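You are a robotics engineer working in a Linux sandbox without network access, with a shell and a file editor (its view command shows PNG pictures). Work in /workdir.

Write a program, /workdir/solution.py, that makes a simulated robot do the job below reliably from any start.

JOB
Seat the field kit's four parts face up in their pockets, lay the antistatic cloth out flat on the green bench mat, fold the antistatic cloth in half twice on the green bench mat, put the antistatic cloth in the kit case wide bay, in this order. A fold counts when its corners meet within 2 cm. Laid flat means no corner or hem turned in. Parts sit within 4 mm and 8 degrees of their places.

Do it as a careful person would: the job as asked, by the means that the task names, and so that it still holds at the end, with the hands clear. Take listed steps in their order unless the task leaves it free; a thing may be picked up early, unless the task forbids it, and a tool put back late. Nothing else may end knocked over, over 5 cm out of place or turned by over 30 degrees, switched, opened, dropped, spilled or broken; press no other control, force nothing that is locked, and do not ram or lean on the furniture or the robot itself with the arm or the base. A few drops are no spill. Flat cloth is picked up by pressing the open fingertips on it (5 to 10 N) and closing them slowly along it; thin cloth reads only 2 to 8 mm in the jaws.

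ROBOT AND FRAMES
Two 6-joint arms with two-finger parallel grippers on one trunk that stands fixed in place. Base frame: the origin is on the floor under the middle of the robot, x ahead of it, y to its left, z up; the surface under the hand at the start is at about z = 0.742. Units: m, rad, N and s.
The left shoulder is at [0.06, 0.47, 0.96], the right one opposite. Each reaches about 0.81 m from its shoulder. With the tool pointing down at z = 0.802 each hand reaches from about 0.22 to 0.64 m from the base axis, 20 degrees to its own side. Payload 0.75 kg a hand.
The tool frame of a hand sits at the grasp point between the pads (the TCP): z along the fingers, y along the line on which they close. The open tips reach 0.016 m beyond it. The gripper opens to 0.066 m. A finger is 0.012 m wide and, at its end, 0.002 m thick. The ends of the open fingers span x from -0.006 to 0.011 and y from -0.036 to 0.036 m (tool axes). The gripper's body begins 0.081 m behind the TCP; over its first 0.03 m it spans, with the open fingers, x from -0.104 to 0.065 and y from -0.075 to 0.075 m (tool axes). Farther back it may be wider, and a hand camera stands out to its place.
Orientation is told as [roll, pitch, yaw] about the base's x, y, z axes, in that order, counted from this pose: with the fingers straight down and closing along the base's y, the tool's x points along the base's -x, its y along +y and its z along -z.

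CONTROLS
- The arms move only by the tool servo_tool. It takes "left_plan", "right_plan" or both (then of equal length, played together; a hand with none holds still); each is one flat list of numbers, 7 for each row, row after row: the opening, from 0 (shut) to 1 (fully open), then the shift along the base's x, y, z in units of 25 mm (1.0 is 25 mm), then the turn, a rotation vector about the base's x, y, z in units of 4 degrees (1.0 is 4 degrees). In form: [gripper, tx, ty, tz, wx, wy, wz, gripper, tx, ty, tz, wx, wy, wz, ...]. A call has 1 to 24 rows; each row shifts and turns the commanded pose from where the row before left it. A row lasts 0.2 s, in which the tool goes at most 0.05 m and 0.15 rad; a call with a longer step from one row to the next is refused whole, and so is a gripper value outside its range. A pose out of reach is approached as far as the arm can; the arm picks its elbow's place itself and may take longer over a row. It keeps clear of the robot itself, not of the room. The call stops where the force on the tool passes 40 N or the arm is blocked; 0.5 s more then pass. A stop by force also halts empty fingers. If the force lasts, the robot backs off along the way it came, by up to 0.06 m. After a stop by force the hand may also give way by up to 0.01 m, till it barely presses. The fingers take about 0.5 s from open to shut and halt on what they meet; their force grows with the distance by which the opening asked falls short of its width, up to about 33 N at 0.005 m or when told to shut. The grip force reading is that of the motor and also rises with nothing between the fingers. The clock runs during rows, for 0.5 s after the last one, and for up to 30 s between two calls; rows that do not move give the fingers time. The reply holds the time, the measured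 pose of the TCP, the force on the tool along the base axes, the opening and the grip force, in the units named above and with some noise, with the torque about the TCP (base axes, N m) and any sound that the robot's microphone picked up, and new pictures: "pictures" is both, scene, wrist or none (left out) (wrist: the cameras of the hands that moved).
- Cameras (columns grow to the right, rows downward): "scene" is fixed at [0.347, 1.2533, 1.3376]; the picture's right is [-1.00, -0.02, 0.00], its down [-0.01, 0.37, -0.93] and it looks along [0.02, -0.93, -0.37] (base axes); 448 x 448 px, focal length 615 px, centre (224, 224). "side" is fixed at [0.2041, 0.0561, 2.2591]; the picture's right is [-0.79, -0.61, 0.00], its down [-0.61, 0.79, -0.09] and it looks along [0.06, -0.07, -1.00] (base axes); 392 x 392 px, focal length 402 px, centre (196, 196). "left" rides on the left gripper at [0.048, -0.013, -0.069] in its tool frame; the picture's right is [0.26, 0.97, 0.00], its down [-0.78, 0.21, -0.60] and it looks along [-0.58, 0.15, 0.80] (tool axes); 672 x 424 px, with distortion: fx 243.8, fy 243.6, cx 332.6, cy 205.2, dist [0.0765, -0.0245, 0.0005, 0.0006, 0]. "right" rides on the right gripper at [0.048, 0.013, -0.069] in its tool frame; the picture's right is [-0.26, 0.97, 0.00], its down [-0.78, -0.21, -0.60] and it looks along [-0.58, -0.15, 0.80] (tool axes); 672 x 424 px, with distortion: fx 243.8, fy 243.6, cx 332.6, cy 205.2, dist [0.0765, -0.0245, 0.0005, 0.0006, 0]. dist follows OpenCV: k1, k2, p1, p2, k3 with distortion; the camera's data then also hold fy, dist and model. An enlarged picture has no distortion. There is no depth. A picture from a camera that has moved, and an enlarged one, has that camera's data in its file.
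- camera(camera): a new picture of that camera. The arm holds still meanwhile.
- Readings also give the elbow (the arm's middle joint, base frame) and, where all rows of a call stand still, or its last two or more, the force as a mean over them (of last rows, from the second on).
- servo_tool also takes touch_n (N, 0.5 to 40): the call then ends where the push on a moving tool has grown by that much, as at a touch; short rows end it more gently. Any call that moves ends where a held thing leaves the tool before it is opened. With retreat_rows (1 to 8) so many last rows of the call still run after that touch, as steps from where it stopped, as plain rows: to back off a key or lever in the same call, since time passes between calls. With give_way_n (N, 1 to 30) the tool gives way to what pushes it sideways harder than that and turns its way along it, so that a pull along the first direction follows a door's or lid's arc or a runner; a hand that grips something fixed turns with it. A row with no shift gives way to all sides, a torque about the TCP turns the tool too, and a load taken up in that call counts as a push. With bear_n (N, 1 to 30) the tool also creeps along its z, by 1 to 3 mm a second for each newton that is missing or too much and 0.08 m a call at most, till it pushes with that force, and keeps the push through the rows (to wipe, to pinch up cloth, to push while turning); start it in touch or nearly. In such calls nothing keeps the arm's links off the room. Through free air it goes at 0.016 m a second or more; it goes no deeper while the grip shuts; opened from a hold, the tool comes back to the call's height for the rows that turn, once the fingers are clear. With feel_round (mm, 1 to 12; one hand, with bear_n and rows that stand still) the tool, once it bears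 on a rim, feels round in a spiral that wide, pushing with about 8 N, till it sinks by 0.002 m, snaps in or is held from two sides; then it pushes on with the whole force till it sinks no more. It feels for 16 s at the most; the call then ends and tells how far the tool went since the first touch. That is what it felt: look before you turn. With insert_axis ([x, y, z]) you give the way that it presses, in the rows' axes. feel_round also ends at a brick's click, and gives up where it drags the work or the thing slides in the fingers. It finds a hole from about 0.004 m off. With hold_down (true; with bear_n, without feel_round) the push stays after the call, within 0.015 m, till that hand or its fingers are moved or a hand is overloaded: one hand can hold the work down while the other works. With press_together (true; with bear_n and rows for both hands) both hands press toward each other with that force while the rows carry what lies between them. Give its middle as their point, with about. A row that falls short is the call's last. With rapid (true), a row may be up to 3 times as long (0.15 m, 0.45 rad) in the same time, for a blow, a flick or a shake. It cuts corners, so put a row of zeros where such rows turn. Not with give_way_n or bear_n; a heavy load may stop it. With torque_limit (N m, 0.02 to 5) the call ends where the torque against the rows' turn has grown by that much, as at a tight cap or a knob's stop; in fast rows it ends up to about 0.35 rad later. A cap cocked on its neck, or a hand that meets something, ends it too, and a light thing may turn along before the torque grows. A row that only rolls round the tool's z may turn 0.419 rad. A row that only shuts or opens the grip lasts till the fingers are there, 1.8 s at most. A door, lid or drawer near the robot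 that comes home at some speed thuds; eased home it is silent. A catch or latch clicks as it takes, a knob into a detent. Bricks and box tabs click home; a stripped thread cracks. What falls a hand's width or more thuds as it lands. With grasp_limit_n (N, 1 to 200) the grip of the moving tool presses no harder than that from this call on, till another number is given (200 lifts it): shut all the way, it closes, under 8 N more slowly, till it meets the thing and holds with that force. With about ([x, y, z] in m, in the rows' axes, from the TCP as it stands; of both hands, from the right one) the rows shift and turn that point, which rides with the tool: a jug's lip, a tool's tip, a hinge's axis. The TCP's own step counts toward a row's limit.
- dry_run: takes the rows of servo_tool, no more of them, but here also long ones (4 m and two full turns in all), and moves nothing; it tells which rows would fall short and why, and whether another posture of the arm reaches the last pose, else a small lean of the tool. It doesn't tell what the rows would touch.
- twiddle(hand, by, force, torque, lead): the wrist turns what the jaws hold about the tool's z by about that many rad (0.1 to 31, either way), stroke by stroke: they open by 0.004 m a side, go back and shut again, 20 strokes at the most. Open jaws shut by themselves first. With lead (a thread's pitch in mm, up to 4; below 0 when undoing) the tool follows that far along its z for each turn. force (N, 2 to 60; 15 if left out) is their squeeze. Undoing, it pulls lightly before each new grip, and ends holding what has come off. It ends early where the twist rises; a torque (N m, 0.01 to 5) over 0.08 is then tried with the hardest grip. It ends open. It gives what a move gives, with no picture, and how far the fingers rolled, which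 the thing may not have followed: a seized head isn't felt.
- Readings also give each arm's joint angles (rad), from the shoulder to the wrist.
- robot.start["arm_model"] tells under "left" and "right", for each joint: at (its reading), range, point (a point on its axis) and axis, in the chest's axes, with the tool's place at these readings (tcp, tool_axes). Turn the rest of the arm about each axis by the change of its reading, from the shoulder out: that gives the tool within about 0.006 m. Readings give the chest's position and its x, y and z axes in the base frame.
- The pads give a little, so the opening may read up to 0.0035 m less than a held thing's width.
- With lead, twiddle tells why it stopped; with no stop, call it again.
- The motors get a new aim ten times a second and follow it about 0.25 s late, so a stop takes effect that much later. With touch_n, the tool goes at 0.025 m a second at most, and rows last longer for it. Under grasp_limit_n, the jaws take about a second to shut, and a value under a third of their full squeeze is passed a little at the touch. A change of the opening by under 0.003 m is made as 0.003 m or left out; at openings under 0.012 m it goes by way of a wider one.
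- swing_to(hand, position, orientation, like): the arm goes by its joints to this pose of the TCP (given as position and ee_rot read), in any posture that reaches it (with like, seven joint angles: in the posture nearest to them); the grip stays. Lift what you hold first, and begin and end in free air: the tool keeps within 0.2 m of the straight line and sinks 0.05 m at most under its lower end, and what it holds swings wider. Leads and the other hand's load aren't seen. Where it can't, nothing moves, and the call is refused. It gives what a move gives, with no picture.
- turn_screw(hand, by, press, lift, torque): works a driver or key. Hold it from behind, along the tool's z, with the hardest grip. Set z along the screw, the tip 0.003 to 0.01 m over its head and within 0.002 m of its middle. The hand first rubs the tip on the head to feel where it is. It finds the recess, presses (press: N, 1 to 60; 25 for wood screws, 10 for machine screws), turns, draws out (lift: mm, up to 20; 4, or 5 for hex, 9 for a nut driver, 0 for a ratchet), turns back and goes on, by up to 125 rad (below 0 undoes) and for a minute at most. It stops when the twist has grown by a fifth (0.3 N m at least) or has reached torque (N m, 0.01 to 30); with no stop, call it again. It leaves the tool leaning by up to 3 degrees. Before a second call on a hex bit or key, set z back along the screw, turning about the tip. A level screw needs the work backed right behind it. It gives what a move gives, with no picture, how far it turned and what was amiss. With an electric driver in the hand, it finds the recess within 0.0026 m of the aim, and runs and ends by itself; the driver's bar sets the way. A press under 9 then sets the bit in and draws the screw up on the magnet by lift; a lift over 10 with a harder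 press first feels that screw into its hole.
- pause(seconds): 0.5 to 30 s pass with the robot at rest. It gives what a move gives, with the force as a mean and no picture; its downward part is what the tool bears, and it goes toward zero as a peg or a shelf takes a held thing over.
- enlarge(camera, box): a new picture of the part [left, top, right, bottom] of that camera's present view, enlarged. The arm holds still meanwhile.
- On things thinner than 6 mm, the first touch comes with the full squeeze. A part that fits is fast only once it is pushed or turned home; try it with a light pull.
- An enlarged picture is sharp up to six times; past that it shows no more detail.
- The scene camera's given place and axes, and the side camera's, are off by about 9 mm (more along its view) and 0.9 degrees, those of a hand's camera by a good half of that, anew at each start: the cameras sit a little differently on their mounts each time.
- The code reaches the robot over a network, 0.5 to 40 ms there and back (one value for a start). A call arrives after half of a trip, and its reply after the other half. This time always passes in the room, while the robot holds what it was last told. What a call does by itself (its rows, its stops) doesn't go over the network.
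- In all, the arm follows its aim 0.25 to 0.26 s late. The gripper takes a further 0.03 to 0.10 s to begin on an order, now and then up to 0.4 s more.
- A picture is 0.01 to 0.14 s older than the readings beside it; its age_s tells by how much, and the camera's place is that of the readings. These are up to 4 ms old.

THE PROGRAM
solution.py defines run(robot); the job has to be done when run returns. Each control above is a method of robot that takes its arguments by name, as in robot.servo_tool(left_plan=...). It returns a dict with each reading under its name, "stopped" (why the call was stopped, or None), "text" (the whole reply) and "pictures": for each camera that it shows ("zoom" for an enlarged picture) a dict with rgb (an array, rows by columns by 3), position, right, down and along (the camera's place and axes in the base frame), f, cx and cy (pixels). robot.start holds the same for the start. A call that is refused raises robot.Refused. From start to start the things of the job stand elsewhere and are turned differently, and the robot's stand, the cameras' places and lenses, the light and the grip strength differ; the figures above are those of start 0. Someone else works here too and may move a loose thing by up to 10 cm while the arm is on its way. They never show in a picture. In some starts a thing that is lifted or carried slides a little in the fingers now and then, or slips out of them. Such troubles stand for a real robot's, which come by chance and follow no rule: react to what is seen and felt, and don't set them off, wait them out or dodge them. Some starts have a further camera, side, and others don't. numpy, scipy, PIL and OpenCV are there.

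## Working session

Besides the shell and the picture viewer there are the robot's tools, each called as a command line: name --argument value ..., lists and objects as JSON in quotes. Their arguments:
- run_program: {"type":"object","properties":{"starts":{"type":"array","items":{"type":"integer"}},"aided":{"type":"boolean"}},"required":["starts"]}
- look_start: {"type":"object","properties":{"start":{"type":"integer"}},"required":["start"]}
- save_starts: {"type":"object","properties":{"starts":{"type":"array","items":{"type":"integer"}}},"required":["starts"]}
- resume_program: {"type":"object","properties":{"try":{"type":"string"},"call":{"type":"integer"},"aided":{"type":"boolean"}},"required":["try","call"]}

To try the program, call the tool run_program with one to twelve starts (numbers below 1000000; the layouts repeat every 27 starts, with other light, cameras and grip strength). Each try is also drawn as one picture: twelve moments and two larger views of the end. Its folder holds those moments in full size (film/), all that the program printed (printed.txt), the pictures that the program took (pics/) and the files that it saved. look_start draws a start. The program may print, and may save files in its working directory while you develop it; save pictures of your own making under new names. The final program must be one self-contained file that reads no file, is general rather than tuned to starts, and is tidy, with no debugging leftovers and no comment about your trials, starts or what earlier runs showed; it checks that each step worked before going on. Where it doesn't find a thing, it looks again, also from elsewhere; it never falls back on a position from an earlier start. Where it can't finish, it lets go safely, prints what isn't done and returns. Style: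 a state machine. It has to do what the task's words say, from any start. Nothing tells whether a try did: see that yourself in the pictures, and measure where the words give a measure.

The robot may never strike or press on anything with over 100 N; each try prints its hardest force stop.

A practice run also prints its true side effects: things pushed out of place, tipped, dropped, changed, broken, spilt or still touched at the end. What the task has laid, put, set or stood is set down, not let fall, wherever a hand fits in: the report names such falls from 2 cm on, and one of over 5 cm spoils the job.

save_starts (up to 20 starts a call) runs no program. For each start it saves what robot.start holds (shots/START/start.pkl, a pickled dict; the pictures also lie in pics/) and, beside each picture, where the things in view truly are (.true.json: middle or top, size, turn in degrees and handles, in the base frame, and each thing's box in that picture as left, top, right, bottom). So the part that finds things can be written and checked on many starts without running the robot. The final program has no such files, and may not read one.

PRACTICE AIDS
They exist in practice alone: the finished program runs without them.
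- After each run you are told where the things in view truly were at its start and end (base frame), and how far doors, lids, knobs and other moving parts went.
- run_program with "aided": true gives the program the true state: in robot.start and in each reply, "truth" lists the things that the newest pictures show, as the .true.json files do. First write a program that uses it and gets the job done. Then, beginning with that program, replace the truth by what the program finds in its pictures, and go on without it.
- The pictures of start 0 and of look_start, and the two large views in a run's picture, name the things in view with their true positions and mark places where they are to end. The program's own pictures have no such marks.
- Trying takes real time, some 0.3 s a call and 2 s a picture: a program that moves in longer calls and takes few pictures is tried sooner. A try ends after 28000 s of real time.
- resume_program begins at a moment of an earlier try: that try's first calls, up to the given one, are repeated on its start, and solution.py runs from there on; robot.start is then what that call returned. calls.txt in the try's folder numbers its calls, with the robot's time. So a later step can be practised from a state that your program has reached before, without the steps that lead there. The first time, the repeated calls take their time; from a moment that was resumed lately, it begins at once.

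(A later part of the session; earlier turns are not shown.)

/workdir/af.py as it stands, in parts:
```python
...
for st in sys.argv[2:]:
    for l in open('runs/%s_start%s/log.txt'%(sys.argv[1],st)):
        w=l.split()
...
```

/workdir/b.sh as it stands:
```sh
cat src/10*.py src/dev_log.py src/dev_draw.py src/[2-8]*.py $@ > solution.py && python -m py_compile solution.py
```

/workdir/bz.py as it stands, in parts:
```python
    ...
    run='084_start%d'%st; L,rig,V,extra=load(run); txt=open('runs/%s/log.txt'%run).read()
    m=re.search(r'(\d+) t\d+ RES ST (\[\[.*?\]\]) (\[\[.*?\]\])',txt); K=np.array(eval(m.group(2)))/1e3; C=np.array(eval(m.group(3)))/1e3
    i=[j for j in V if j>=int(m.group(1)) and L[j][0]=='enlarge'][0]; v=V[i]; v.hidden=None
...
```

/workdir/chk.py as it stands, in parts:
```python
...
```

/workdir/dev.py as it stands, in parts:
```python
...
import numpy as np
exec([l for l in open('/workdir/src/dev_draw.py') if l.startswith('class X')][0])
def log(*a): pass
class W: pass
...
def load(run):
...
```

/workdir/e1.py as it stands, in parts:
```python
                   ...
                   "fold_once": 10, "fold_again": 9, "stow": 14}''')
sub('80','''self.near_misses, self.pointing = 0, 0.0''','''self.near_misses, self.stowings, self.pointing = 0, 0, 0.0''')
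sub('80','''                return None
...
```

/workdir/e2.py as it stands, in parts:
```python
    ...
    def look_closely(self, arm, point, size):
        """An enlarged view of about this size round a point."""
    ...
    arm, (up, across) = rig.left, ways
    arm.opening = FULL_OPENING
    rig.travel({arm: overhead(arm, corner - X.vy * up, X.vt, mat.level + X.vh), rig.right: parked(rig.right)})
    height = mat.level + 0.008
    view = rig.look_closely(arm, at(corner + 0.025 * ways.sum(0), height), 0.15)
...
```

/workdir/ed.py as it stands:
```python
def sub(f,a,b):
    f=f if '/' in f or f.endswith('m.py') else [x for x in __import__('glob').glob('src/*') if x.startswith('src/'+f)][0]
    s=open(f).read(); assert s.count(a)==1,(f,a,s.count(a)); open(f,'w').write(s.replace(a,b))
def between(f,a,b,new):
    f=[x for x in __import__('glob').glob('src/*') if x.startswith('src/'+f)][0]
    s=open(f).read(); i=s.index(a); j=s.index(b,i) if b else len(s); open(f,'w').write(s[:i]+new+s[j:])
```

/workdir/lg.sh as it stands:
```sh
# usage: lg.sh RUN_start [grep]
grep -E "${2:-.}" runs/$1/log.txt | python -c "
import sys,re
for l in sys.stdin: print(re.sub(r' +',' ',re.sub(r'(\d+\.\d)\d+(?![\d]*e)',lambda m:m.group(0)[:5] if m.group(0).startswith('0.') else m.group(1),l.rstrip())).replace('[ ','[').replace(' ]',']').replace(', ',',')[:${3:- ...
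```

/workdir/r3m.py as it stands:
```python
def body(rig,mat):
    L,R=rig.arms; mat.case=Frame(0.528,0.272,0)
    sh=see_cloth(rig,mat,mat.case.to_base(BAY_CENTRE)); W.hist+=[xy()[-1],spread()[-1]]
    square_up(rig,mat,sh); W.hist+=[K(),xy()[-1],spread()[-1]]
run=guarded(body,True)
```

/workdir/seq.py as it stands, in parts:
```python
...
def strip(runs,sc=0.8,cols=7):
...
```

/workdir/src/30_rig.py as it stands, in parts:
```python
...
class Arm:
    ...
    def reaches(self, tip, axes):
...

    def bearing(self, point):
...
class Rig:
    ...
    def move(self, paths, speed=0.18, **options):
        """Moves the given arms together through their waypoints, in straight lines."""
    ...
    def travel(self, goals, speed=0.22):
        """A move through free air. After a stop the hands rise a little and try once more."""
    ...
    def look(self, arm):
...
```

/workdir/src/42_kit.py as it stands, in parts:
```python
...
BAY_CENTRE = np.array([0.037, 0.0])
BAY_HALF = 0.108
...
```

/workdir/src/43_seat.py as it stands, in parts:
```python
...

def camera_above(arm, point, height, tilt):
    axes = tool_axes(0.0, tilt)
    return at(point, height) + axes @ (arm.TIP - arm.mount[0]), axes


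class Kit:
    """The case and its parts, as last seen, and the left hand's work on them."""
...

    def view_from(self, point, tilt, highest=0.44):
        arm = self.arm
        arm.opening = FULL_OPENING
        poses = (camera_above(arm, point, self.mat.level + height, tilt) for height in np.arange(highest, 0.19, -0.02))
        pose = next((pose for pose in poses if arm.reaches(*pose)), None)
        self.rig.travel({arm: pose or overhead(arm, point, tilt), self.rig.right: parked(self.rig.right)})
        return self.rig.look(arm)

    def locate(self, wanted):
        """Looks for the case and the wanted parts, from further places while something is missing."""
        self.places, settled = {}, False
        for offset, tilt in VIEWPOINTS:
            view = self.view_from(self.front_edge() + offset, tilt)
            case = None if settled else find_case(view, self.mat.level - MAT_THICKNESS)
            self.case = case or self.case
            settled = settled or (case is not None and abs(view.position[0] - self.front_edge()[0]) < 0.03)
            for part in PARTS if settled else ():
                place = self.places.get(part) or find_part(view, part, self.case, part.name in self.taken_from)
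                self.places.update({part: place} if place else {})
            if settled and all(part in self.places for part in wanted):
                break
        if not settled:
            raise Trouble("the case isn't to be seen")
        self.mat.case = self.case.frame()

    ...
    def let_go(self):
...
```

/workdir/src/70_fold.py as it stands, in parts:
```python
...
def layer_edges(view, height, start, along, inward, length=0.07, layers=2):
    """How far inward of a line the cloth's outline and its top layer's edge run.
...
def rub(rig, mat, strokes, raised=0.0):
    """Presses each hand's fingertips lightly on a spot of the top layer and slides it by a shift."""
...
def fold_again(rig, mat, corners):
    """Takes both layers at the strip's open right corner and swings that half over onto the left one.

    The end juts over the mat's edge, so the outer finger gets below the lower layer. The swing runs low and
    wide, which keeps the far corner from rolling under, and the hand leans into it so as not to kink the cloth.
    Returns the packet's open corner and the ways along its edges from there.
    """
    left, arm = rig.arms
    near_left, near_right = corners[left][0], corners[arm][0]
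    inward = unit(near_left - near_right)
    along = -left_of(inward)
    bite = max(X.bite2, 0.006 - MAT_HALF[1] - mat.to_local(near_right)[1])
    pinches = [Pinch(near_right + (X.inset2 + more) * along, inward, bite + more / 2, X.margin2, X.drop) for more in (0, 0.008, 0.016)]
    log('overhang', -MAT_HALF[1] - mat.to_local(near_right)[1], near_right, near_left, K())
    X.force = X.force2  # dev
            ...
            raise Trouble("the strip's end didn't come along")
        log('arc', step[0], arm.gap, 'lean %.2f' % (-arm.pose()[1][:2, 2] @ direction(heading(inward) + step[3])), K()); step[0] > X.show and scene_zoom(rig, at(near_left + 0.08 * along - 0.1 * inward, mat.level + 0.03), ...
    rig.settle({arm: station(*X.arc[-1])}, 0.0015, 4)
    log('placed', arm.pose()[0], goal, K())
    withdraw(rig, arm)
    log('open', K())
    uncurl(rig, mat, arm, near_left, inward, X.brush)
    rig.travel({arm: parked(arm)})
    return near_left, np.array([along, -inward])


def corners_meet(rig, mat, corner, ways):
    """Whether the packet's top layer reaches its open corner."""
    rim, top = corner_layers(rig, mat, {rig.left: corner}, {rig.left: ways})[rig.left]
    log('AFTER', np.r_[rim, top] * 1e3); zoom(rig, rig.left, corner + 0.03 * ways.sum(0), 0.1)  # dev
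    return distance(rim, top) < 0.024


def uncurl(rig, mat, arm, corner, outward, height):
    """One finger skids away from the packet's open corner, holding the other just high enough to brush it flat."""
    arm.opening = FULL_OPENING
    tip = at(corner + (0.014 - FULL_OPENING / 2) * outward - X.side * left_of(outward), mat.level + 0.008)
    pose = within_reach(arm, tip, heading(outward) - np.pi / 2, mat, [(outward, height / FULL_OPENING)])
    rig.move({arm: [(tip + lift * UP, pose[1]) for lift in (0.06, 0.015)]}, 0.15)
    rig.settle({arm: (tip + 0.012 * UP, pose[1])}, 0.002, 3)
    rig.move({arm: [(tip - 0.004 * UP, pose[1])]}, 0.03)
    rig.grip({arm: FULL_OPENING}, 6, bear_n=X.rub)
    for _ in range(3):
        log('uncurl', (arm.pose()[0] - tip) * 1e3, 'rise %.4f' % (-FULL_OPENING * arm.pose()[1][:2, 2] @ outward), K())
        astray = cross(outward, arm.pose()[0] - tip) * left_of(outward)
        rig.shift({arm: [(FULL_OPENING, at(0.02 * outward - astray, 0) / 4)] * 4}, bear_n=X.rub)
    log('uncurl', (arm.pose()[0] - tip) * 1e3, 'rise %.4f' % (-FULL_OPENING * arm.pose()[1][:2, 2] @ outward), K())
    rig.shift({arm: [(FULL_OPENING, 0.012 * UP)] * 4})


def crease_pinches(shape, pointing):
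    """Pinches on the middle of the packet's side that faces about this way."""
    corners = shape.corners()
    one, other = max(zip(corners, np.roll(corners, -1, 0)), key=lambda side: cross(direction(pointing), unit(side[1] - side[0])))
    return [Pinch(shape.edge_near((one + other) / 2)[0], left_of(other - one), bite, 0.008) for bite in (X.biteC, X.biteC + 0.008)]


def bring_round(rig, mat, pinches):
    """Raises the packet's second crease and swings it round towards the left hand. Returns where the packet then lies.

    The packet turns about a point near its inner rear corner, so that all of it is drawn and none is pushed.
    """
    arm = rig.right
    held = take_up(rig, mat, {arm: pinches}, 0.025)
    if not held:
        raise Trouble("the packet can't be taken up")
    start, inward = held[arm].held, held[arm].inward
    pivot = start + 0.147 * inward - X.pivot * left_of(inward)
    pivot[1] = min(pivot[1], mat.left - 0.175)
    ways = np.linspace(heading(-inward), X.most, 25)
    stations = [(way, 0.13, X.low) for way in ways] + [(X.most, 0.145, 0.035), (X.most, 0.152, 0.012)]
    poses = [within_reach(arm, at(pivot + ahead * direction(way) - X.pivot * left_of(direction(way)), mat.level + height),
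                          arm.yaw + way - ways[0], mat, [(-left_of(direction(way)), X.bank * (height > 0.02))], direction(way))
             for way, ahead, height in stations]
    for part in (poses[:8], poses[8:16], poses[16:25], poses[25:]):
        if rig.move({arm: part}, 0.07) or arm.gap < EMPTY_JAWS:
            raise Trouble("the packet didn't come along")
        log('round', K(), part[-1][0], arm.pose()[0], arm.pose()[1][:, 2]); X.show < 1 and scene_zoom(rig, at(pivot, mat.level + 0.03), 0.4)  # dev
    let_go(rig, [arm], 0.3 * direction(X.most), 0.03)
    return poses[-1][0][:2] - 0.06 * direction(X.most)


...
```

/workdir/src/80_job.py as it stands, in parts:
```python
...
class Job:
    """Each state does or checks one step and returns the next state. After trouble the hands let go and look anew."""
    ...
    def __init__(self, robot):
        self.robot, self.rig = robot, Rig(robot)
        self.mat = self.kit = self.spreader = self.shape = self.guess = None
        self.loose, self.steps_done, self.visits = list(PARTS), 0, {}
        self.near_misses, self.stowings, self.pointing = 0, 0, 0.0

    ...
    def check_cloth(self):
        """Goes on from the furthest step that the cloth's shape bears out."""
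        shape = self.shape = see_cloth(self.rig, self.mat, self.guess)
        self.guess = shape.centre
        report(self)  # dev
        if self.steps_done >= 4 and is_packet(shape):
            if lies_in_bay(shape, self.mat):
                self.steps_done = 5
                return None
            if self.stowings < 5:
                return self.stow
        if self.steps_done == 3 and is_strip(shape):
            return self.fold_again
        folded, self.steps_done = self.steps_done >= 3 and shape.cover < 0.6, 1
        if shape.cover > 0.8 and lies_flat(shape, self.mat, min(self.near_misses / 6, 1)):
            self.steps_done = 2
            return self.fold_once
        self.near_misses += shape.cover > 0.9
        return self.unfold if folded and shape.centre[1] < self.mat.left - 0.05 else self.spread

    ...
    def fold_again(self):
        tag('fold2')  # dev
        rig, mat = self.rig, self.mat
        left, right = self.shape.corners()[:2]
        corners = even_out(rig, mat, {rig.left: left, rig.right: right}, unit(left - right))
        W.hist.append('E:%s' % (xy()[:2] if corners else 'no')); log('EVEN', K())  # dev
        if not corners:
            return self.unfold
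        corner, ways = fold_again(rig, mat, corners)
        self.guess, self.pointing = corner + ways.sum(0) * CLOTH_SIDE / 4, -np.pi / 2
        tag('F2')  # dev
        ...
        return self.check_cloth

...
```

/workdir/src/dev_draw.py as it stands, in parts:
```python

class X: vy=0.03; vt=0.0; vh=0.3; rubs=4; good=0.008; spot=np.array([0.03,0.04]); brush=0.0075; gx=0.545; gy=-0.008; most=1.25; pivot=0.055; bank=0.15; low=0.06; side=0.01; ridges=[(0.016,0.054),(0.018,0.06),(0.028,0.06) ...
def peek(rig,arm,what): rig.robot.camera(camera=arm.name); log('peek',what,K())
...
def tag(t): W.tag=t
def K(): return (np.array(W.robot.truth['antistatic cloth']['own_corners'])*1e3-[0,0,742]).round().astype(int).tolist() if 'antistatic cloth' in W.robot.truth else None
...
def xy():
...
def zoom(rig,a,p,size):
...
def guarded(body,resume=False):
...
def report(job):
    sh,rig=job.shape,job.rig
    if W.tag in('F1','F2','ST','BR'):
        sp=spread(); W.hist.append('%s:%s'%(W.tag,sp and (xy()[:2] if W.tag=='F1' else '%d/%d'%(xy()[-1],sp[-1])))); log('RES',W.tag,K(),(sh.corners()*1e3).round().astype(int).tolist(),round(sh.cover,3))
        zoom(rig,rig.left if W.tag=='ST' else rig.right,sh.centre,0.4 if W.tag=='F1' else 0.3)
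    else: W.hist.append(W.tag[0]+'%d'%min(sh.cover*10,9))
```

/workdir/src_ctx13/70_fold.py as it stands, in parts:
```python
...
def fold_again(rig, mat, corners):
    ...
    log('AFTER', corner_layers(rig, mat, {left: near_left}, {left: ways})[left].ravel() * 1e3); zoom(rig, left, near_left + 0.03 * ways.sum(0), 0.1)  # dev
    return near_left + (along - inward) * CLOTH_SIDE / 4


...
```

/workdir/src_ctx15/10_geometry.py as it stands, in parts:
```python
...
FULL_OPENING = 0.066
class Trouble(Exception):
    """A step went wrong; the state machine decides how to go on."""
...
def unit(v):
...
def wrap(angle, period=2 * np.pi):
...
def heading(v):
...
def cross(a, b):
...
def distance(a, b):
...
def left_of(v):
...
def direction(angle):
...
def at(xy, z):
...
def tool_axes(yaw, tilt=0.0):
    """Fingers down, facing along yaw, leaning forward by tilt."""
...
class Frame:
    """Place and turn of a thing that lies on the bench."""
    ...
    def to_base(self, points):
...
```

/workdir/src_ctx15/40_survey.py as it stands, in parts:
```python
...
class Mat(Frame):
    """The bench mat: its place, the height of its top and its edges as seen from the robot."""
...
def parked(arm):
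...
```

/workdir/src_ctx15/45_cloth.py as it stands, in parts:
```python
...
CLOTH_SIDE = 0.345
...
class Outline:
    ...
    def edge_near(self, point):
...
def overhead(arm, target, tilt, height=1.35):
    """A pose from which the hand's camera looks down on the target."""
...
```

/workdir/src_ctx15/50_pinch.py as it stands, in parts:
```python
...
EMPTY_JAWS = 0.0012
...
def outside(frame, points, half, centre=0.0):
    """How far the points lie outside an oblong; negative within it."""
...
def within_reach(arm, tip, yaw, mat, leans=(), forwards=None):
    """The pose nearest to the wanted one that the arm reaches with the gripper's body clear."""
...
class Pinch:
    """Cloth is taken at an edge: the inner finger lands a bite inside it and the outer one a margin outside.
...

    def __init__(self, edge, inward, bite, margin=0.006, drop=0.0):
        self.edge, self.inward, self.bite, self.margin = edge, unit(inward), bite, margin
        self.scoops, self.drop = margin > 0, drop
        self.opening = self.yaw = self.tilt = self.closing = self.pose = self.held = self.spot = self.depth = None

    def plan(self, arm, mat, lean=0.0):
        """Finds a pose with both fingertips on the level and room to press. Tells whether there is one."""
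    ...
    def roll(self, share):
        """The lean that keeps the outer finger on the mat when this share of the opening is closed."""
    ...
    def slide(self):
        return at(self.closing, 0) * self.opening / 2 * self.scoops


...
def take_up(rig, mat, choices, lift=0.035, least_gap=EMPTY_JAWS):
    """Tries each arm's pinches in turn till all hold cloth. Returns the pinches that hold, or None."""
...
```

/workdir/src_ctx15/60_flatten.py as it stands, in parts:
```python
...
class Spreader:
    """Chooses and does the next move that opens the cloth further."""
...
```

```bash
cd /workdir && sed -i 's/spot=np.array(\[0.03,0.04\])/spot=[0.03,0.04]/' src/dev_draw.py && cat > e3.py <<'EOF'
from ed import *
sub('43','''def camera_above(arm, point, height, tilt):
    axes = tool_axes(0.0, tilt)
    return at(point, height) + axes @ (arm.TIP - arm.mount[0]), axes
''','''def eye_over(rig, mat, point, tilt, highest):
    """Brings the left hand's camera over a point, as high as the arm can up to the given height."""
    arm, axes = rig.left, tool_axes(0.0, tilt)
    arm.opening = FULL_OPENING
    tips = (at(point, mat.level + height) + axes @ (arm.TIP - arm.mount[0]) for height in np.arange(highest, 0.19, -0.02))
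    pose = next(((tip, axes) for tip in tips if arm.reaches(tip, axes)), None)
    rig.travel({arm: pose or overhead(arm, point, tilt), rig.right: parked(rig.right)})
''')
between('43','''    def view_from(self''','''    def locate''','''    def view_from(self, point, tilt, highest=0.44):
        eye_over(self.rig, self.mat, point, tilt, highest)
        return self.rig.look(self.arm)

''')
sub('70','''    arm.opening = FULL_OPENING
    rig.travel({arm: overhead(arm, corner - X.vy * up, X.vt, mat.level + X.vh), rig.right: parked(rig.right)})
''','''    eye_over(rig, mat, corner - X.vy * up + X.vx * across, X.vt, X.vh)
''')
sub('dev_draw','vt=0.0; vh=0.3;','vt=0.15; vh=0.26; vx=0.17;')
EOF
python e3.py; cat > t1.py <<'EOF'
from dev import *
L,rig,V,extra=load('084_start40'); a=rig.left; mat=Mat(*extra['mat']); mat.case=Frame(0.528,0.272,0)
for c in [(0.64,0.18),(0.69,0.18),(0.64,0.08),(0.66,0.08)]:
  for vx in (0.15,0.17,0.2):
    out=[]
    for tilt in (0,0.15,0.3):
        axes=tool_axes(0,tilt); p=np.array(c)-[vx,0.03]
        out.append([round(h,2) for h in np.arange(0.3,0.19,-0.02) if a.reaches(at(p,0.742+h)+axes@(a.TIP-a.mount[0]),axes)][:1])
    print(c,vx,np.array(out,object).tolist())
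  mat.case=Frame(c[0]-0.112,c[1]+0.092,0)
  for s in ([-0.04,0.055],[-0.04,0.03]):
    sp=np.array(c)+s; tip,ax=within_reach(a,at(sp,0.75),a.bearing(sp),mat); print('  rub',tip,np.arccos(-ax[2,2]))
EOF
python t1.py;  sh b.sh res.py r3m.py; python chk.py
```

```text
(0.64, 0.18) 0.15 [[np.float64(0.22)], [np.float64(0.28)], [np.float64(0.3)]]
(0.64, 0.18) 0.17 [[np.float64(0.28)], [np.float64(0.3)], [np.float64(0.3)]]
(0.64, 0.18) 0.2 [[np.float64(0.3)], [np.float64(0.3)], [np.float64(0.3)]]
  rub [0.6   0.235 0.75 ] 0.049999999999950404
  rub [0.6  0.21 0.75] 0.09999999999990047
(0.69, 0.18) 0.15 [[], [], []]
(0.69, 0.18) 0.17 [[], [], [np.float64(0.24)]]
(0.69, 0.18) 0.2 [[np.float64(0.22)], [np.float64(0.28)], [np.float64(0.3)]]
  rub [0.65  0.235 0.75 ] 0.2499999999997507
  rub [0.65 0.21 0.75] 0.29999999999970073
(0.64, 0.08) 0.15 [[], [], []]
(0.64, 0.08) 0.17 [[], [], []]
(0.64, 0.08) 0.2 [[], [], [np.float64(0.24)]]
  rub [0.6   0.135 0.75 ] 0.2499999999997507
  rub [0.6  0.11 0.75] 0.3499999999996507
(0.66, 0.08) 0.15 [[], [], []]
(0.66, 0.08) 0.17 [[], [], []]
(0.66, 0.08) 0.2 [[], [], []]
  rub [0.62  0.135 0.75 ] 0.3499999999996507
  rub [0.62 0.11 0.75] 0.39999999999960106
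unused: ['glance', 'peek', 'run']
X missing set()
```

```bash
cd /workdir && cat > e4.py <<'EOF'
from ed import *
between('43','def eye_over','class Kit','''def eye_over(rig, mat, point, tilt, highest):
    """Brings the left hand's camera over a point, or as near as it gets, and as high as it gets up to the given height."""
    arm, axes = rig.left, tool_axes(0.0, tilt)
    arm.opening = FULL_OPENING
    tips = (at(point - shortfall * direction(arm.bearing(point)), mat.level + height) + axes @ (arm.TIP - arm.mount[0])
            for shortfall in np.arange(0, 0.3, 0.02) for height in np.arange(highest, 0.19, -0.02))
    pose = next(((tip, axes) for tip in tips if arm.reaches(tip, axes)), None)
    rig.travel({arm: pose or overhead(arm, point, tilt), rig.right: parked(rig.right)})


''')
EOF
python e4.py; sh b.sh res.py r3m.py; python chk.py
```

```text
unused: ['glance', 'peek', 'run']
X missing set()
```

resume_program --try "084_start40" --call 667 --aided true

```text
start 40: the program ran to its end; ended at 808 s after 52 calls; force stops 0; side effects: none; picture: runs/085_start40/film.png
truly, at the start (base frame, m): strap tester middle [0.311, 0.242, 0.757], turned -88.0 degrees; earthing block middle [0.332, 0.414, 0.759], turned -90.0 degrees; fuse pack middle [0.299, 0.345, 0.757], turned -122.0 degrees; cord reel middle [0.316, 0.172, 0.756], turned -90.0 degrees; antistatic cloth middle [0.479, -0.472, 0.757], its own corners [[0.373, -0.465, 0.741], [0.496, -0.429, 0.741], [0.53, -0.574, 0.741], [0.436, -0.572, 0.747]], 28% lying open; green bench mat top [0.5, -0.09, 0.742], turned -90.0 degrees; kit case wide bay top [0.565, 0.272, 0.744], turned -90.0 degrees; kit case middle [0.528, 0.272, 0.753], turned -180.0 degrees
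truly, at the end (base frame, m): strap tester middle [0.417, 0.347, 0.765], turned -1.0 degrees; earthing block middle [0.416, 0.289, 0.767], turned -90.0 degrees; fuse pack middle [0.417, 0.247, 0.765], turned -180.0 degrees; cord reel middle [0.417, 0.197, 0.764], turned -47.0 degrees; antistatic cloth middle [0.565, 0.235, 0.75], its own corners [[0.64, 0.163, 0.757], [0.642, 0.163, 0.747], [0.633, 0.172, 0.776], [0.639, 0.168, 0.766]], 24% lying open; green bench mat top [0.5, -0.09, 0.742], turned -90.0 degrees; kit case wide bay top [0.565, 0.272, 0.744], turned -90.0 degrees; kit case middle [0.529, 0.272, 0.753], turned 180.0 degrees; reject bin middle [0.825, 0.43, 0.79], turned -93.0 degrees
truly, parts that move: shipping carton right bottom flap turns from 90 (shut) to 0 (open) degrees: -0 at the start, -0 to -0 on the way, -0 at the end; shipping carton right wall turns from 90 (shut) to 0 (open) degrees: 2 at the start, 2 to 2 on the way, 2 at the end; shipping carton back bottom flap turns from 90 (shut) to 0 (open) degrees: 0 at the start, 0 to 0 on the way, 0 at the end; shipping carton back wall turns from 90 (shut) to 0 (open) degrees: 178 at the start, 178 to 178 on the way, 178 at the end; shipping carton right top flap turns from 90 (shut) to 0 (open) degrees: -0 at the start, -0 to -0 on the way, -0 at the end
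807.8 37 39 q35,-8:37 q10,-4:12 q4,0:13 [[640, 163, 15], [642, 163, 5], [633, 172, 34], [639, 168, 24]] 13 32
```

```bash
cd /workdir; ls -d runs/085*; sh lg.sh $(basename $(ls -d runs/085* | head -1)) 'line|bay corner|rub' 200
```

```text
runs/085_start40
17 t772 line 38.0 0.150 1.5
17 t772 line 47.0 0.021 1.5
17 t772 line 55.0 0.014 1.5
17 t772 line 62.5 0.024 2.5
17 t772 line 68.5 0.019 2.5
17 t772 line -30.0 0.0 2.5
17 t772 bay corner [36. -9.] [0.653 0.171] [0.480 0.146 0.997] [[643,168,4],[644,169,3],[648,205,15],[645,197,7]]
31 t787 rub left [-6.7 -32.8] [-5.8 -32.5 0.] [-15.8 -47.1 0.] [3.5 -2.6 -15.3]
36 t791 line 6.5 0.150 -4.5
36 t791 line 9.0 0.043 -4.5
36 t791 line 48.5 0.021 -4.5
36 t791 line 54.0 0.025 -4.0
36 t791 line 61.5 0.017 -4.0
36 t791 line 70.5 0.012 -4.0
36 t791 bay corner [11. -5.] [0.642 0.173] [0.479 0.139 1.0] [[639,163,8],[641,165,4],[640,175,25],[640,168,16]]
47 t804 rub left [-2.1 -7.9] [-0.410 -7.1 -0.] [-15.9 -22.3 0.] [4.7 -2.2 -15.0]
52 t808 line 5.0 0.150 0.0
52 t808 line 9.5 0.034 0.0
52 t808 line 41.0 0.029 0.0
52 t808 line 59.0 0.025 1.0
52 t808 line 65.5 0.015 1.0
52 t808 line 70.5 0.005 1.0
52 t808 bay corner [5. 0.] [0.644 0.168] [0.477 0.135 1.0] [[640,163,15],[642,163,5],[633,172,34],[639,168,24]]
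```

```bash
cd /workdir && python z2.py 3 420 0,1,2 085_start40; sh lg.sh 085_start40 . 150 | sed -n 1,8p; python - <<'EOF'
from dev import *
L,extra=pickle.load(open('runs/085_start40/log.pkl','rb'))
for i,(n,kw,r) in enumerate(L):
    if 17<i<33 and 'left_position' in r: print(i,n,r['left_position'],r['left_force'],{k:v for k,v in kw.items() if 'plan' not in k})
EOF
```

```text
1 t760 resumed 084_start40
13 t768 SEEN 1 heap 0.28 0.28 [[643,168,4],[644,169,3],[648,205,15],[645,197,7]] [86,99,100,113]
17 t772 line 38.0 0.150 1.5
17 t772 line 47.0 0.021 1.5
17 t772 line 55.0 0.014 1.5
17 t772 line 62.5 0.024 2.5
17 t772 line 68.5 0.019 2.5
17 t772 line -30.0 0.0 2.5
18 servo_tool [0.6119, 0.2342, 0.7816] [0.8, 1.0, 4.2] {}
19 servo_tool [0.6125, 0.2315, 0.7776] [-5.8, 3.9, 3.7] {}
20 servo_tool [0.6131, 0.2319, 0.7655] [-14.5, 5.8, 4.1] {}
21 servo_tool [0.6169, 0.2302, 0.7634] [-12.7, 5.3, 7.8] {'bear_n': 4}
22 servo_tool [0.6183, 0.23, 0.7635] [-21.5, 9.3, 8.6] {'bear_n': 4}
23 servo_tool [0.619, 0.2284, 0.7636] [-20.6, 10.3, 8.9] {'bear_n': 4}
24 servo_tool [0.6187, 0.2246, 0.7637] [-19.7, 11.2, 8.5] {'bear_n': 4}
25 servo_tool [0.6174, 0.2189, 0.7637] [-20.1, 12.0, 7.8] {'bear_n': 4}
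26 servo_tool [0.6164, 0.2144, 0.7634] [-21.0, 11.2, 8.4] {'bear_n': 4}
27 servo_tool [0.6138, 0.2081, 0.7635] [-19.6, 11.6, 7.3] {'bear_n': 4}
28 servo_tool [0.612, 0.2022, 0.7636] [-19.9, 11.4, 7.2] {'bear_n': 4}
29 servo_tool [0.6113, 0.1999, 0.7637] [-19.5, 13.5, 8.6] {'bear_n': 4}
30 servo_tool [0.6108, 0.1987, 0.7635] [-4.0, 5.1, 7.0] {'bear_n': 4}
31 servo_tool [0.6107, 0.1977, 0.7635] [-7.7, 6.3, 8.4] {'bear_n': 4}
32 servo_tool [0.6022, 0.201, 0.7718] [2.5, -0.7, -7.0] {}
```

View /workdir/v/a.png

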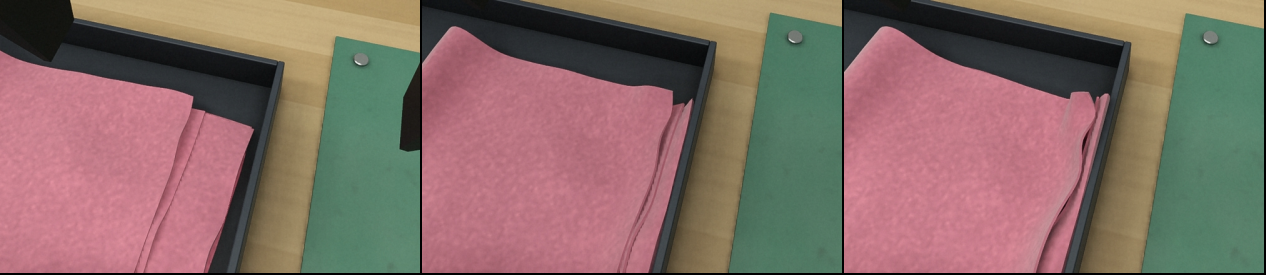

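```bash
cd /workdir && cat > sy.py <<'EOF'
import sys,re,numpy as np
# sy.py RUN starts: crease pinches: track, gap, drift of RT and RB towards the crease (relative to LB)
def Ks(l):
    m=re.search(r'\[\[.*?\]\]',l); return np.array(eval(m.group(0))) if m else None
for st in sys.argv[2:]:
    out=[]; last=None
    for l in open('runs/%s_start%s/log.txt'%(sys.argv[1],st)):
        w=l.split()
        if len(w)<3: continue
        if w[2]=='SEEN': flat=Ks(l)
        if w[2]=='held':
            near=np.argsort(flat[:,0]); order=[max(near[2:],key=lambda i:flat[i,1]),max(near[:2],key=lambda i:flat[i,1]),min(near[:2],key=lambda i:flat[i,1]),min(near[2:],key=lambda i:flat[i,1])]
        if w[2]=='slid': track=l[l.rindex('['):].strip().replace(' ',''); depth=l[:l.rindex('[')].split()[-1][:6]
        if w[2]=='P': gap=w[8]; tilt=w[7]
        if w[2]=='RES' and w[3] in('F2','BR','ST'):
            k=Ks(l)[order][:,:2]; c=np.array(eval(l[l.index(']]')+2:l.rindex(']]')+2])); m=c.mean(0)
            i=np.argmin(np.linalg.norm(c-k[0],axis=1)); up=c[(i+1)%4]-c[i]; up=up/np.linalg.norm(up); ac=np.array([-up[1],up[0]])
            r=np.array([[(q-k[0])@up,(q-k[0])@ac] for q in k[1:]])
            if w[3]!='F2': out.append('%s %s d%s t%s g%s RT%+d RB%+d (x %+d %+d)'%(w[3],track,depth,tilt,gap,*(r-last)[1:,0],*(r-last)[1:,1]))
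            last=r
    print(st,' | '.join(out))
EOF
python sy.py 084 40 41 42 43 44 45 46 47 48 49 50 51
```

```text
40 BR [5,7,9,14,17,18] d0.0315 t0.05 g0.0041 RT+2 RB+2 (x +2 +2) | ST [3,5,8,11,18,24] d0.0329 t0.45 g0.0063 RT+21 RB+25 (x +2 +1)
41 BR [7,9,10,13,15,15] d0.0329 t0.05 g0.0081 RT+6 RB+11 (x -2 +0) | ST [7,6,8,11,17,19] d0.0307 t0.35 g0.0041 RT+4 RB+2 (x +0 +3)
42 BR [6,9,10,13,16,18] d0.0327 t0.05 g0.0032 RT+3 RB+6 (x +2 +6) | ST [5,8,10,12,12,14] d0.0329 t0.25 g0.003 RT-2 RB+0 (x +1 +16)
43 BR [7,9,11,9,12,16] d0.032 t0.05 g0.0028 RT-2 RB+4 (x +0 -4) | ST [5,7,9,13,13,14] d0.0314 t0.55 g0.0085 RT+1 RB+11 (x +1 -9)
44 BR [9,10,12,13,15,19] d0.033 t0.05 g0.0035 RT+2 RB+2 (x +0 +0) | ST [1,0,8,22,30,35] d0.0343 t0.35 g0.0038 RT+1 RB-2 (x -3 +0)
45 BR [8,9,12,14,14,19] d0.031 t0.05 g0.0084 RT+0 RB+4 (x +0 -3) | ST [6,7,10,13,13,16] d0.0337 t0.30 g0.0088 RT-2 RB+4 (x +1 -5)
46 BR [7,10,11,11,11,14] d0.0319 t0.05 g0.0031 RT+0 RB+5 (x -1 -2)
47 BR [8,11,13,12,12,18] d0.0313 t0.05 g0.0088 RT-2 RB+3 (x +0 +0) | ST [4,8,10,12,14,16] d0.0317 t0.35 g0.009 RT+0 RB+13 (x +2 -2)
48 BR [6,7,7,17,17,19] d0.0327 t0.05 g0.003 RT+1 RB+17 (x +0 -12) | ST [5,6,8,12,15,17] d0.0322 t0.45 g0.0078 RT-1 RB+3 (x +1 -3)
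49 BR [7,9,12,12,11,14] d0.0326 t0.05 g0.009 RT+0 RB+4 (x +0 +0) | BR [7,10,11,11,10,17] d0.0324 t0.05 g0.0029 RT+1 RB+9 (x +1 +3) | ST [5,8,11,11,11,11] d0.0307 t0.35 g0.0022 RT+0 RB+12 (x +1 -7)
50 BR [7,8,10,13,16,19] d0.0317 t0.05 g0.0036 RT+2 RB+12 (x +3 +1) | ST [4,7,9,13,16,17] d0.0326 t0.35 g0.003 RT+4 RB+0 (x +4 +0)
51 BR [8,10,11,12,13,15] d0.0329 t0.05 g0.0088 RT-2 RB+1 (x +0 +1) | ST [2,4,9,13,15,17] d0.0331 t0.45 g0.0031 RT-4 RB+0 (x +2 +5)
```

```bash
cd /workdir && cat > e5.py <<'EOF'
from ed import *
between('70','def corners_meet','def uncurl','')
between('70','def crease_pinches',None,'''
# ---------------------------------------------------------------- stowing

class Packet:
    """The twice folded cloth, whose second crease faces about the way given as pointing."""

    def __init__(self, shape, pointing):
        corners = shape.corners()
        facing = [cross(direction(pointing), unit(side)) for side in np.roll(corners, -1, 0) - corners]
        self.corner, one, other, _ = np.roll(corners, 1 - np.argmax(facing), 0)
        self.ways = np.array([unit(one - self.corner), left_of(unit(one - self.corner))])
        self.centre = corners.mean(0)
        over = X.overs[np.random.default_rng(int(corners.sum() * 1e6)).integers(len(X.overs))]  # dev
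        self.pinches = [Pinch(shape.edge_near((one + other) / 2)[0], left_of(other - one), bite, 0.008, over=over)
                        for bite in (X.biteC, X.biteC + 0.008)]

    def look_at_corner(self, rig, mat, arm):
        """Sees anew where the open corner is. Returns how far inside it the top layer's corner lies, along both ways."""
        up, across = self.ways
        eye_over(rig, mat, arm, self.corner - X.vy * up + X.vx * across, heading(-across), X.vt, X.vh)
        height = mat.level + 0.006
        view = rig.look_closely(arm, at(self.corner + 0.025 * (up + across), height), 0.16)
        for start in (0.04, 0.012):
            rim, top = layer_edges(view, height, self.corner + start * across, across, up, 0.035, 4)
            far_rim, far_top = layer_edges(view, height, self.corner + (top + 0.008) * up, up, across, 0.035, 4)
            if top - rim > 0.009:
                far_rim, _ = layer_edges(view, height, self.corner + (rim + 0.003) * up, up, across, top - rim - 0.006, 1)
            self.corner = self.corner + [rim, far_rim] @ self.ways
        log('corner', np.array([top - rim, far_top - far_rim]) * 1e3, self.corner, up, view.position, K())
        W.hist.append('q%d,%d:%d' % ((top - rim) * 1e3, (far_top - far_rim) * 1e3, xy()[-1]))  # dev
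        return np.array([top - rim, far_top - far_rim])

    def rub_forward(self, rig, mat, short):
        arm, spot = rig.right, self.corner + (short + X.spot) @ self.ways
        arm.yaw = arm.bearing(spot)
        rub(rig, mat, {arm: (spot, -(short - np.clip(short, -X.shy2, X.shy2)) @ self.ways)}, 0.004)
        log('rubbed', K())

    def bring_round(self, rig, mat):
        """Raises the second crease and swings it round towards the left hand. Returns where the packet then lies.

        The packet turns about a point near its inner rear corner, so that all of it is drawn and none is pushed.
        """
        arm = rig.right
        held = take_up(rig, mat, {arm: self.pinches}, 0.025)
        if not held:
            raise Trouble("the packet can't be taken up")
        start, inward = held[arm].held, held[arm].inward
        pivot = start + 0.147 * inward - X.pivot * left_of(inward)
        pivot[1] = min(pivot[1], mat.left - 0.175)
        ways = np.linspace(heading(-inward), X.most, 25)
        stations = [(way, 0.13, X.low) for way in ways] + [(X.most, 0.145, 0.035), (X.most, 0.152, 0.012)]
        poses = [within_reach(arm, at(pivot + ahead * direction(way) - X.pivot * left_of(direction(way)), mat.level + height),
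                              arm.yaw + way - ways[0], mat, [(-left_of(direction(way)), X.bank * (height > 0.02))], direction(way))
                 for way, ahead, height in stations]
        for part in (poses[:8], poses[8:16], poses[16:25], poses[25:]):
            draw_packet(rig, arm, part, 0.07)
        let_go(rig, [arm], 0.3 * direction(X.most), 0.03)
        return poses[-1][0][:2] - 0.06 * direction(X.most)

    def stow(self, rig, mat, most_short):
        """Takes the packet by its second crease and draws it low over the case's rim into the bay.

        If the grasp has drawn the top layer back by too much, it is put down again. Returns where it then lies.
        """
        arm = rig.left
        held = take_up(rig, mat, {arm: self.pinches})
        if not held:
            raise Trouble("the packet can't be taken up")
        log('stow', K())  # dev
        start, bay, way = held[arm].held, mat.case.to_base(BAY_CENTRE), mat.case.axes[:, 1]
        goal = bay + direction(heading(way) - 0.05) * (distance(start, self.centre) + 0.008)
        twist, length = wrap(heading(way) - heading(self.ways[0])), (goal - start) @ way

        def pose(point, height, share):
            yaw = arm.yaw + share * twist
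            return within_reach(arm, at(point, mat.level + height), yaw, mat, [(-direction(yaw), held[arm].tilt)])
        draw_packet(rig, arm, [pose(start + 0.04 * (goal - start), X.high, 0)], 0.08)
        self.corner = self.corner + 0.025 * self.ways[0]
        if np.linalg.norm(self.look_at_corner(rig, mat, rig.right)) > most_short:
            draw_packet(rig, arm, [pose(start + 0.025 * self.ways[0], 0.035, 0), pose(start + 0.03 * self.ways[0], 0.012, 0)], 0.07)
            let_go(rig, [arm], 0.3 * self.ways[0], 0.03)
            return self.centre
        rig.travel({rig.right: parked(rig.right)})
        for station in ((goal - 0.6 * length * way, X.high, 0.6), (goal - 0.3 * length * way, X.high, 0.9),
                        (goal - 0.02 * way, 0.05, 1), (goal, 0.02, 1)):
            draw_packet(rig, arm, [pose(*station)], 0.08)
        let_go(rig, [arm], 0.3 * way, 0.02)
        return bay


def draw_packet(rig, arm, poses, speed):
    if rig.move({arm: poses}, speed) or arm.gap < EMPTY_JAWS:
        raise Trouble("the packet didn't come along")
    log('stow' if arm.side > 0 else 'round', K())


def is_strip(shape):
    return 0.42 < shape.cover < 0.56


def is_packet(shape):
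    return 0.22 < shape.cover < 0.31 and shape.length < 0.28


def lies_in_bay(shape, mat):
    beyond = outside(mat.case, shape.points, BAY_HALF, BAY_CENTRE)
    log('bay?', beyond.max(), np.mean(beyond < 0.002))
    return np.mean(beyond < 0.002) > 0.85 or distance(shape.centre, mat.case.to_base(BAY_CENTRE)) < 0.02
''')
sub('70','''    Returns the packet's open corner and the ways along its edges from there.
''','''    Returns where the packet then lies.
''')
sub('70','return near_left, np.array([along, -inward])','return near_left + (along - inward) * CLOTH_SIDE / 4')
sub('50','margin=0.006, drop=0.0):','margin=0.006, drop=0.0, over=0.0):')
sub('50','self.scoops, self.drop = margin > 0, drop','self.scoops, self.drop, self.over = margin > 0, drop, over')
sub('50','return at(self.closing, 0) * self.opening / 2 * self.scoops','return at(self.closing, 0) * (self.opening / 2 + self.over) * self.scoops')
between('43','def eye_over','class Kit','''def eye_over(rig, mat, arm, point, yaw, tilt, highest):
    """Brings a hand's camera over a point, or as near as it gets, and as high as it gets up to the given height."""
    arm.opening, axes = FULL_OPENING, tool_axes(yaw, tilt)
    tips = (at(point - shortfall * direction(arm.bearing(point)), mat.level + height) + axes @ (arm.TIP - arm.mount[0])
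            for shortfall in np.arange(0, 0.3, 0.02) for height in np.arange(highest, 0.19, -0.02))
    pose = next(((tip, axes) for tip in tips if arm.reaches(tip, axes)), None)
    rig.travel({arm: pose or overhead(arm, point, tilt), **{other: parked(other) for other in rig.arms if other is not arm and other.opening > 0}})


''')
sub('43','eye_over(self.rig, self.mat, point, tilt, highest)','eye_over(self.rig, self.mat, self.arm, point, 0.0, tilt, highest)')
between('80','''        if self.steps_done >= 4 and is_packet''','''        if self.steps_done == 3 and''','''        if self.steps_done >= 4 and is_packet(shape) and self.stowings < 7:
            self.packet = Packet(shape, self.pointing)
            if lies_in_bay(shape, self.mat):
                return self.check_bay
            if shape.centre[1] < self.mat.left and (self.pointing < 0 or not self.packet.pinches[0].plan(self.rig.left, self.mat)):
                return self.turn_packet
            return self.square_up if shape.centre[1] < self.mat.left else self.stow
''')
between('80','''        corner, ways = fold_again''','''def run''','''        self.guess, self.pointing = fold_again(rig, mat, corners), -np.pi / 2
        self.steps_done, self.stowings, self.rubs = 4, 0, 0
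        tag('F2')  # dev
        return self.check_cloth

    def turn_packet(self):
        self.stowings += 1
        self.guess, self.pointing = self.packet.bring_round(self.rig, self.mat), 1.4
        tag('BR')  # dev
        return self.check_cloth

    def square_up(self):
        """Drawing the packet about sets its top layer back. On the mat, which grips the lowest layer, that can be undone."""
        short = self.packet.look_at_corner(self.rig, self.mat, self.rig.right)
        if abs(short).max() < X.good or self.rubs >= X.rubs:
            return self.stow
        self.rubs += 1
        self.packet.rub_forward(self.rig, self.mat, short)
        tag('SQ')  # dev
        return self.check_cloth

    def stow(self):
        self.stowings, self.rubs = self.stowings + 1, 0
        self.kit.locate([])
        self.guess = self.packet.stow(self.rig, self.mat, X.most_short if self.stowings < 4 else np.inf)
        tag('ST')  # dev
        return self.check_cloth

    def check_bay(self):
        short = self.packet.look_at_corner(self.rig, self.mat, self.rig.left)
        if np.linalg.norm(short) > X.bay_short and self.visits["check_bay"] < 3:
            self.steps_done = 1
            return self.spread
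        self.steps_done = 5
        return None


''')
sub('80','self.mat = self.kit = self.spreader = self.shape = self.guess = None','self.mat = self.kit = self.spreader = self.shape = self.packet = self.guess = None')
sub('80','self.near_misses, self.stowings, self.pointing = 0, 0, 0.0','self.near_misses, self.stowings, self.rubs, self.pointing = 0, 0, 0, 0.0')
sub('dev_draw','rubs=4; good=0.008; spot=[0.03,0.04];','rubs=2; good=0.009; spot=[0.03,0.035]; shy2=0.002; most_short=0.016; bay_short=0.1; overs=[0.004,0.011];')
sub('dev_draw',"if W.tag in('F1','F2','ST','BR'):","if W.tag in('F1','F2','ST','BR','SQ'):")
sub('dev_draw',"        zoom(rig,rig.left if W.tag=='ST' else rig.right,sh.centre,0.4 if W.tag=='F1' else 0.3)","        W.tag in('F1','SQ') or zoom(rig,rig.left if W.tag=='ST' else rig.right,sh.centre,0.3)")
EOF
python e5.py; cat > r4m.py <<'EOF'
def body(rig,mat):
    L,R=rig.arms; job=Job(W.robot); job.rig,job.mat=rig,mat; job.kit,job.spreader=Kit(rig,mat),Spreader(rig,mat); job.steps_done=4; job.pointing=-1.57; job.guess=np.array([0.41,-0.18]); tag('F2')
    job.calibrate=job.check_cloth; job.MOST_VISITS=dict(spread=0,unfold=0,stow=3); X.good=0.003; X.overs=[0.011]
    job.run(); W.hist+=[K()]
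run=guarded(body,True)
EOF
cp res.py res_084.py; python mkres.py 072_start4 084_start40 > /dev/null; sh b.sh res.py r4m.py; python chk.py; cat q1m.py
```

```text
unused: ['glance', 'peek', 'run']
X missing set()
class ClothJob(Job):
    MOST_VISITS=dict(Job.MOST_VISITS,spread=16,fold_once=2,fold_again=2,stow=4)
    def seat_part(s):
        s.mat.case=Frame(*s.mat.to_base([0.028,0.362]),s.mat.yaw); s.loose=[]; s.steps_done=1
        return s.check_cloth
    def spread(s):
        return Job.spread(s) if W.robot.t<700 else None
def run(robot):
    import traceback
    W.robot=robot=Logged(robot); W.hist=[]; W.mat=None; job=ClothJob(robot)
    try: job.run()
    except Exception as e: log(traceback.format_exc()); W.hist.append('EXC '+repr(e)[:90])
    print(round(robot.t),*W.hist); saved(job.rig,W.mat)
```

resume_program --try "072_start4" --call 350 --aided true

```text
start 4: the program ran to its end; ended at 627 s after 181 calls; force stops 0; side effects: none; picture: runs/086_start4/film.png
truly, at the start (base frame, m): strap tester middle [0.316, 0.225, 0.757], turned 111.0 degrees; earthing block middle [0.443, 0.462, 0.759], turned -124.0 degrees; fuse pack middle [0.331, 0.481, 0.757], turned 179.0 degrees; cord reel middle [0.303, 0.305, 0.756], turned 123.0 degrees; antistatic cloth middle [0.511, -0.452, 0.757], its own corners [[0.38, -0.437, 0.741], [0.513, -0.388, 0.741], [0.569, -0.545, 0.741], [0.492, -0.563, 0.741]], 27% lying open; green bench mat top [0.5, -0.09, 0.742], turned -90.0 degrees; kit case wide bay top [0.565, 0.272, 0.744], turned -90.0 degrees; kit case middle [0.528, 0.272, 0.753], turned -180.0 degrees
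truly, at the end (base frame, m): strap tester middle [0.316, 0.225, 0.757], turned 111.0 degrees; earthing block middle [0.443, 0.462, 0.759], turned -124.0 degrees; fuse pack middle [0.331, 0.481, 0.757], turned 179.0 degrees; cord reel middle [0.303, 0.305, 0.756], turned 123.0 degrees; antistatic cloth middle [0.557, 0.262, 0.748], its own corners [[0.632, 0.175, 0.749], [0.632, 0.18, 0.745], [0.634, 0.18, 0.767], [0.636, 0.172, 0.751]], 26% lying open; green bench mat top [0.5, -0.09, 0.742], turned -90.0 degrees; kit case wide bay top [0.565, 0.272, 0.744], turned -90.0 degrees; red tape gun middle [0.484, 0.595, 0.769], turned 8.0 degrees
truly, parts that move: shipping carton right bottom flap turns from 90 (shut) to 0 (open) degrees: -0 at the start, -0 to -0 on the way, -0 at the end
done
626.6 F2:30/35 BR:22/29 q11,0:22 SQ:16/24 q7,0:16 SQ:14/22 q6,0:14 q4,0:13 ST:9/22 q4,0:9 [[632, 175, 7], [632, 180, 3], [634, 180, 25], [636, 172, 9]]
```

```bash
cd /workdir; sh lg.sh 086_start4 'corner|rub|RES|slid|TROUBLE|stow' 170
```

```text
10 t438 RES F2 [[325,-93,6],[323,-93,1],[328,-122,20],[323,-92,8]] [[326,-90],[316,-263],[490,-268],[492,-95]] 0.247
34 t469 slid right -0.000 0.023 0.02 across -0.005 5 0.002 0.033 [9,12,16,15,21,23]
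52 t497 RES BR [[624,-111,6],[626,-110,1],[627,-90,22],[626,-112,8]] [[502,94],[462,-71],[629,-113],[665,59]] 0.244
59 t501 corner [11.5 0.55] [0.627 -0.113] [0.204 0.978] [0.449 -0.108 0.999] [[624,-111,6],[626,-110,1],[627,-90,22],[626,-112,8]]
73 t517 rub right [-1.9 -9.2] [-3.5 -8.3 0.] [-1.6 -46.2 0.] [3.5 3.9 -13.7]
74 t518 rubbed [[622,-119,4],[626,-110,1],[618,-98,27],[624,-123,6]]
83 t526 RES SQ [[622,-117,4],[626,-110,1],[623,-106,23],[624,-122,5]] [[504,90],[462,-71],[626,-121],[669,58]] 0.249
87 t529 corner [7.5 0.] [0.626 -0.122] [0.233 0.972] [0.446 -0.114 1.0] [[622,-117,4],[626,-110,1],[623,-106,23],[624,-122,5]]
102 t545 rub right [-1.2 -5.3] [-2.2 -3.8 -0.] [-4.4 -33.0 0.] [8.0 9.4 -13.6]
103 t547 rubbed [[625,-119,4],[625,-110,1],[620,-101,27],[627,-124,5]]
112 t554 RES SQ [[625,-119,3],[625,-110,1],[628,-114,22],[628,-124,5]] [[507,85],[459,-77],[632,-124],[669,56]] 0.253
116 t558 corner [6. 0.] [0.631 -0.125] [0.203 0.979] [0.457 -0.119 1.0] [[625,-119,3],[625,-110,1],[628,-114,22],[628,-124,5]]
116 t558 STATE stow
145 t589 slid left 0.004 0.027 0.02 across 0.005 5 0.002 0.032 [5,8,11,16,25,28]
147 t592 stow [[626,-119,3],[626,-109,1],[629,-115,21],[628,-125,5]]
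148 t593 stow [[629,-100,3],[629,-93,1],[633,-96,21],[632,-106,5]]
152 t596 corner [4.5 0.] [0.636 -0.105] [0.203 0.979] [0.462 -0.095 0.969] [[630,-98,3],[629,-91,1],[633,-95,21],[632,-104,5]]
154 t601 stow [[634,22,3],[633,29,1],[637,25,20],[638,17,5]]
155 t603 stow [[633,105,2],[631,111,1],[635,103,17],[636,100,2]]
156 t604 stow [[632,166,7],[632,170,3],[635,170,24],[636,163,15]]
157 t605 stow [[632,176,7],[632,180,3],[635,180,24],[637,172,9]]
172 t618 RES ST [[632,175,7],[632,180,3],[634,180,25],[636,172,9]] [[477,354],[461,176],[646,170],[651,346]] 0.266
179 t623 corner [4. 0.] [0.642 0.169] [0.026 0.999] [0.471 0.147 1.0] [[632,175,7],[632,180,3],[634,180,25],[636,172,9]]
```

```bash
cd /workdir && python z2.py 4 380 2,3,5,7 086_start4; ls runs/086_start4/pics | grep zoom.png
```

```text
407_zoom.png
451_zoom.png
455_zoom.png
484_zoom.png
514_zoom.png
552_zoom.png
575_zoom.png
580_zoom.png
```

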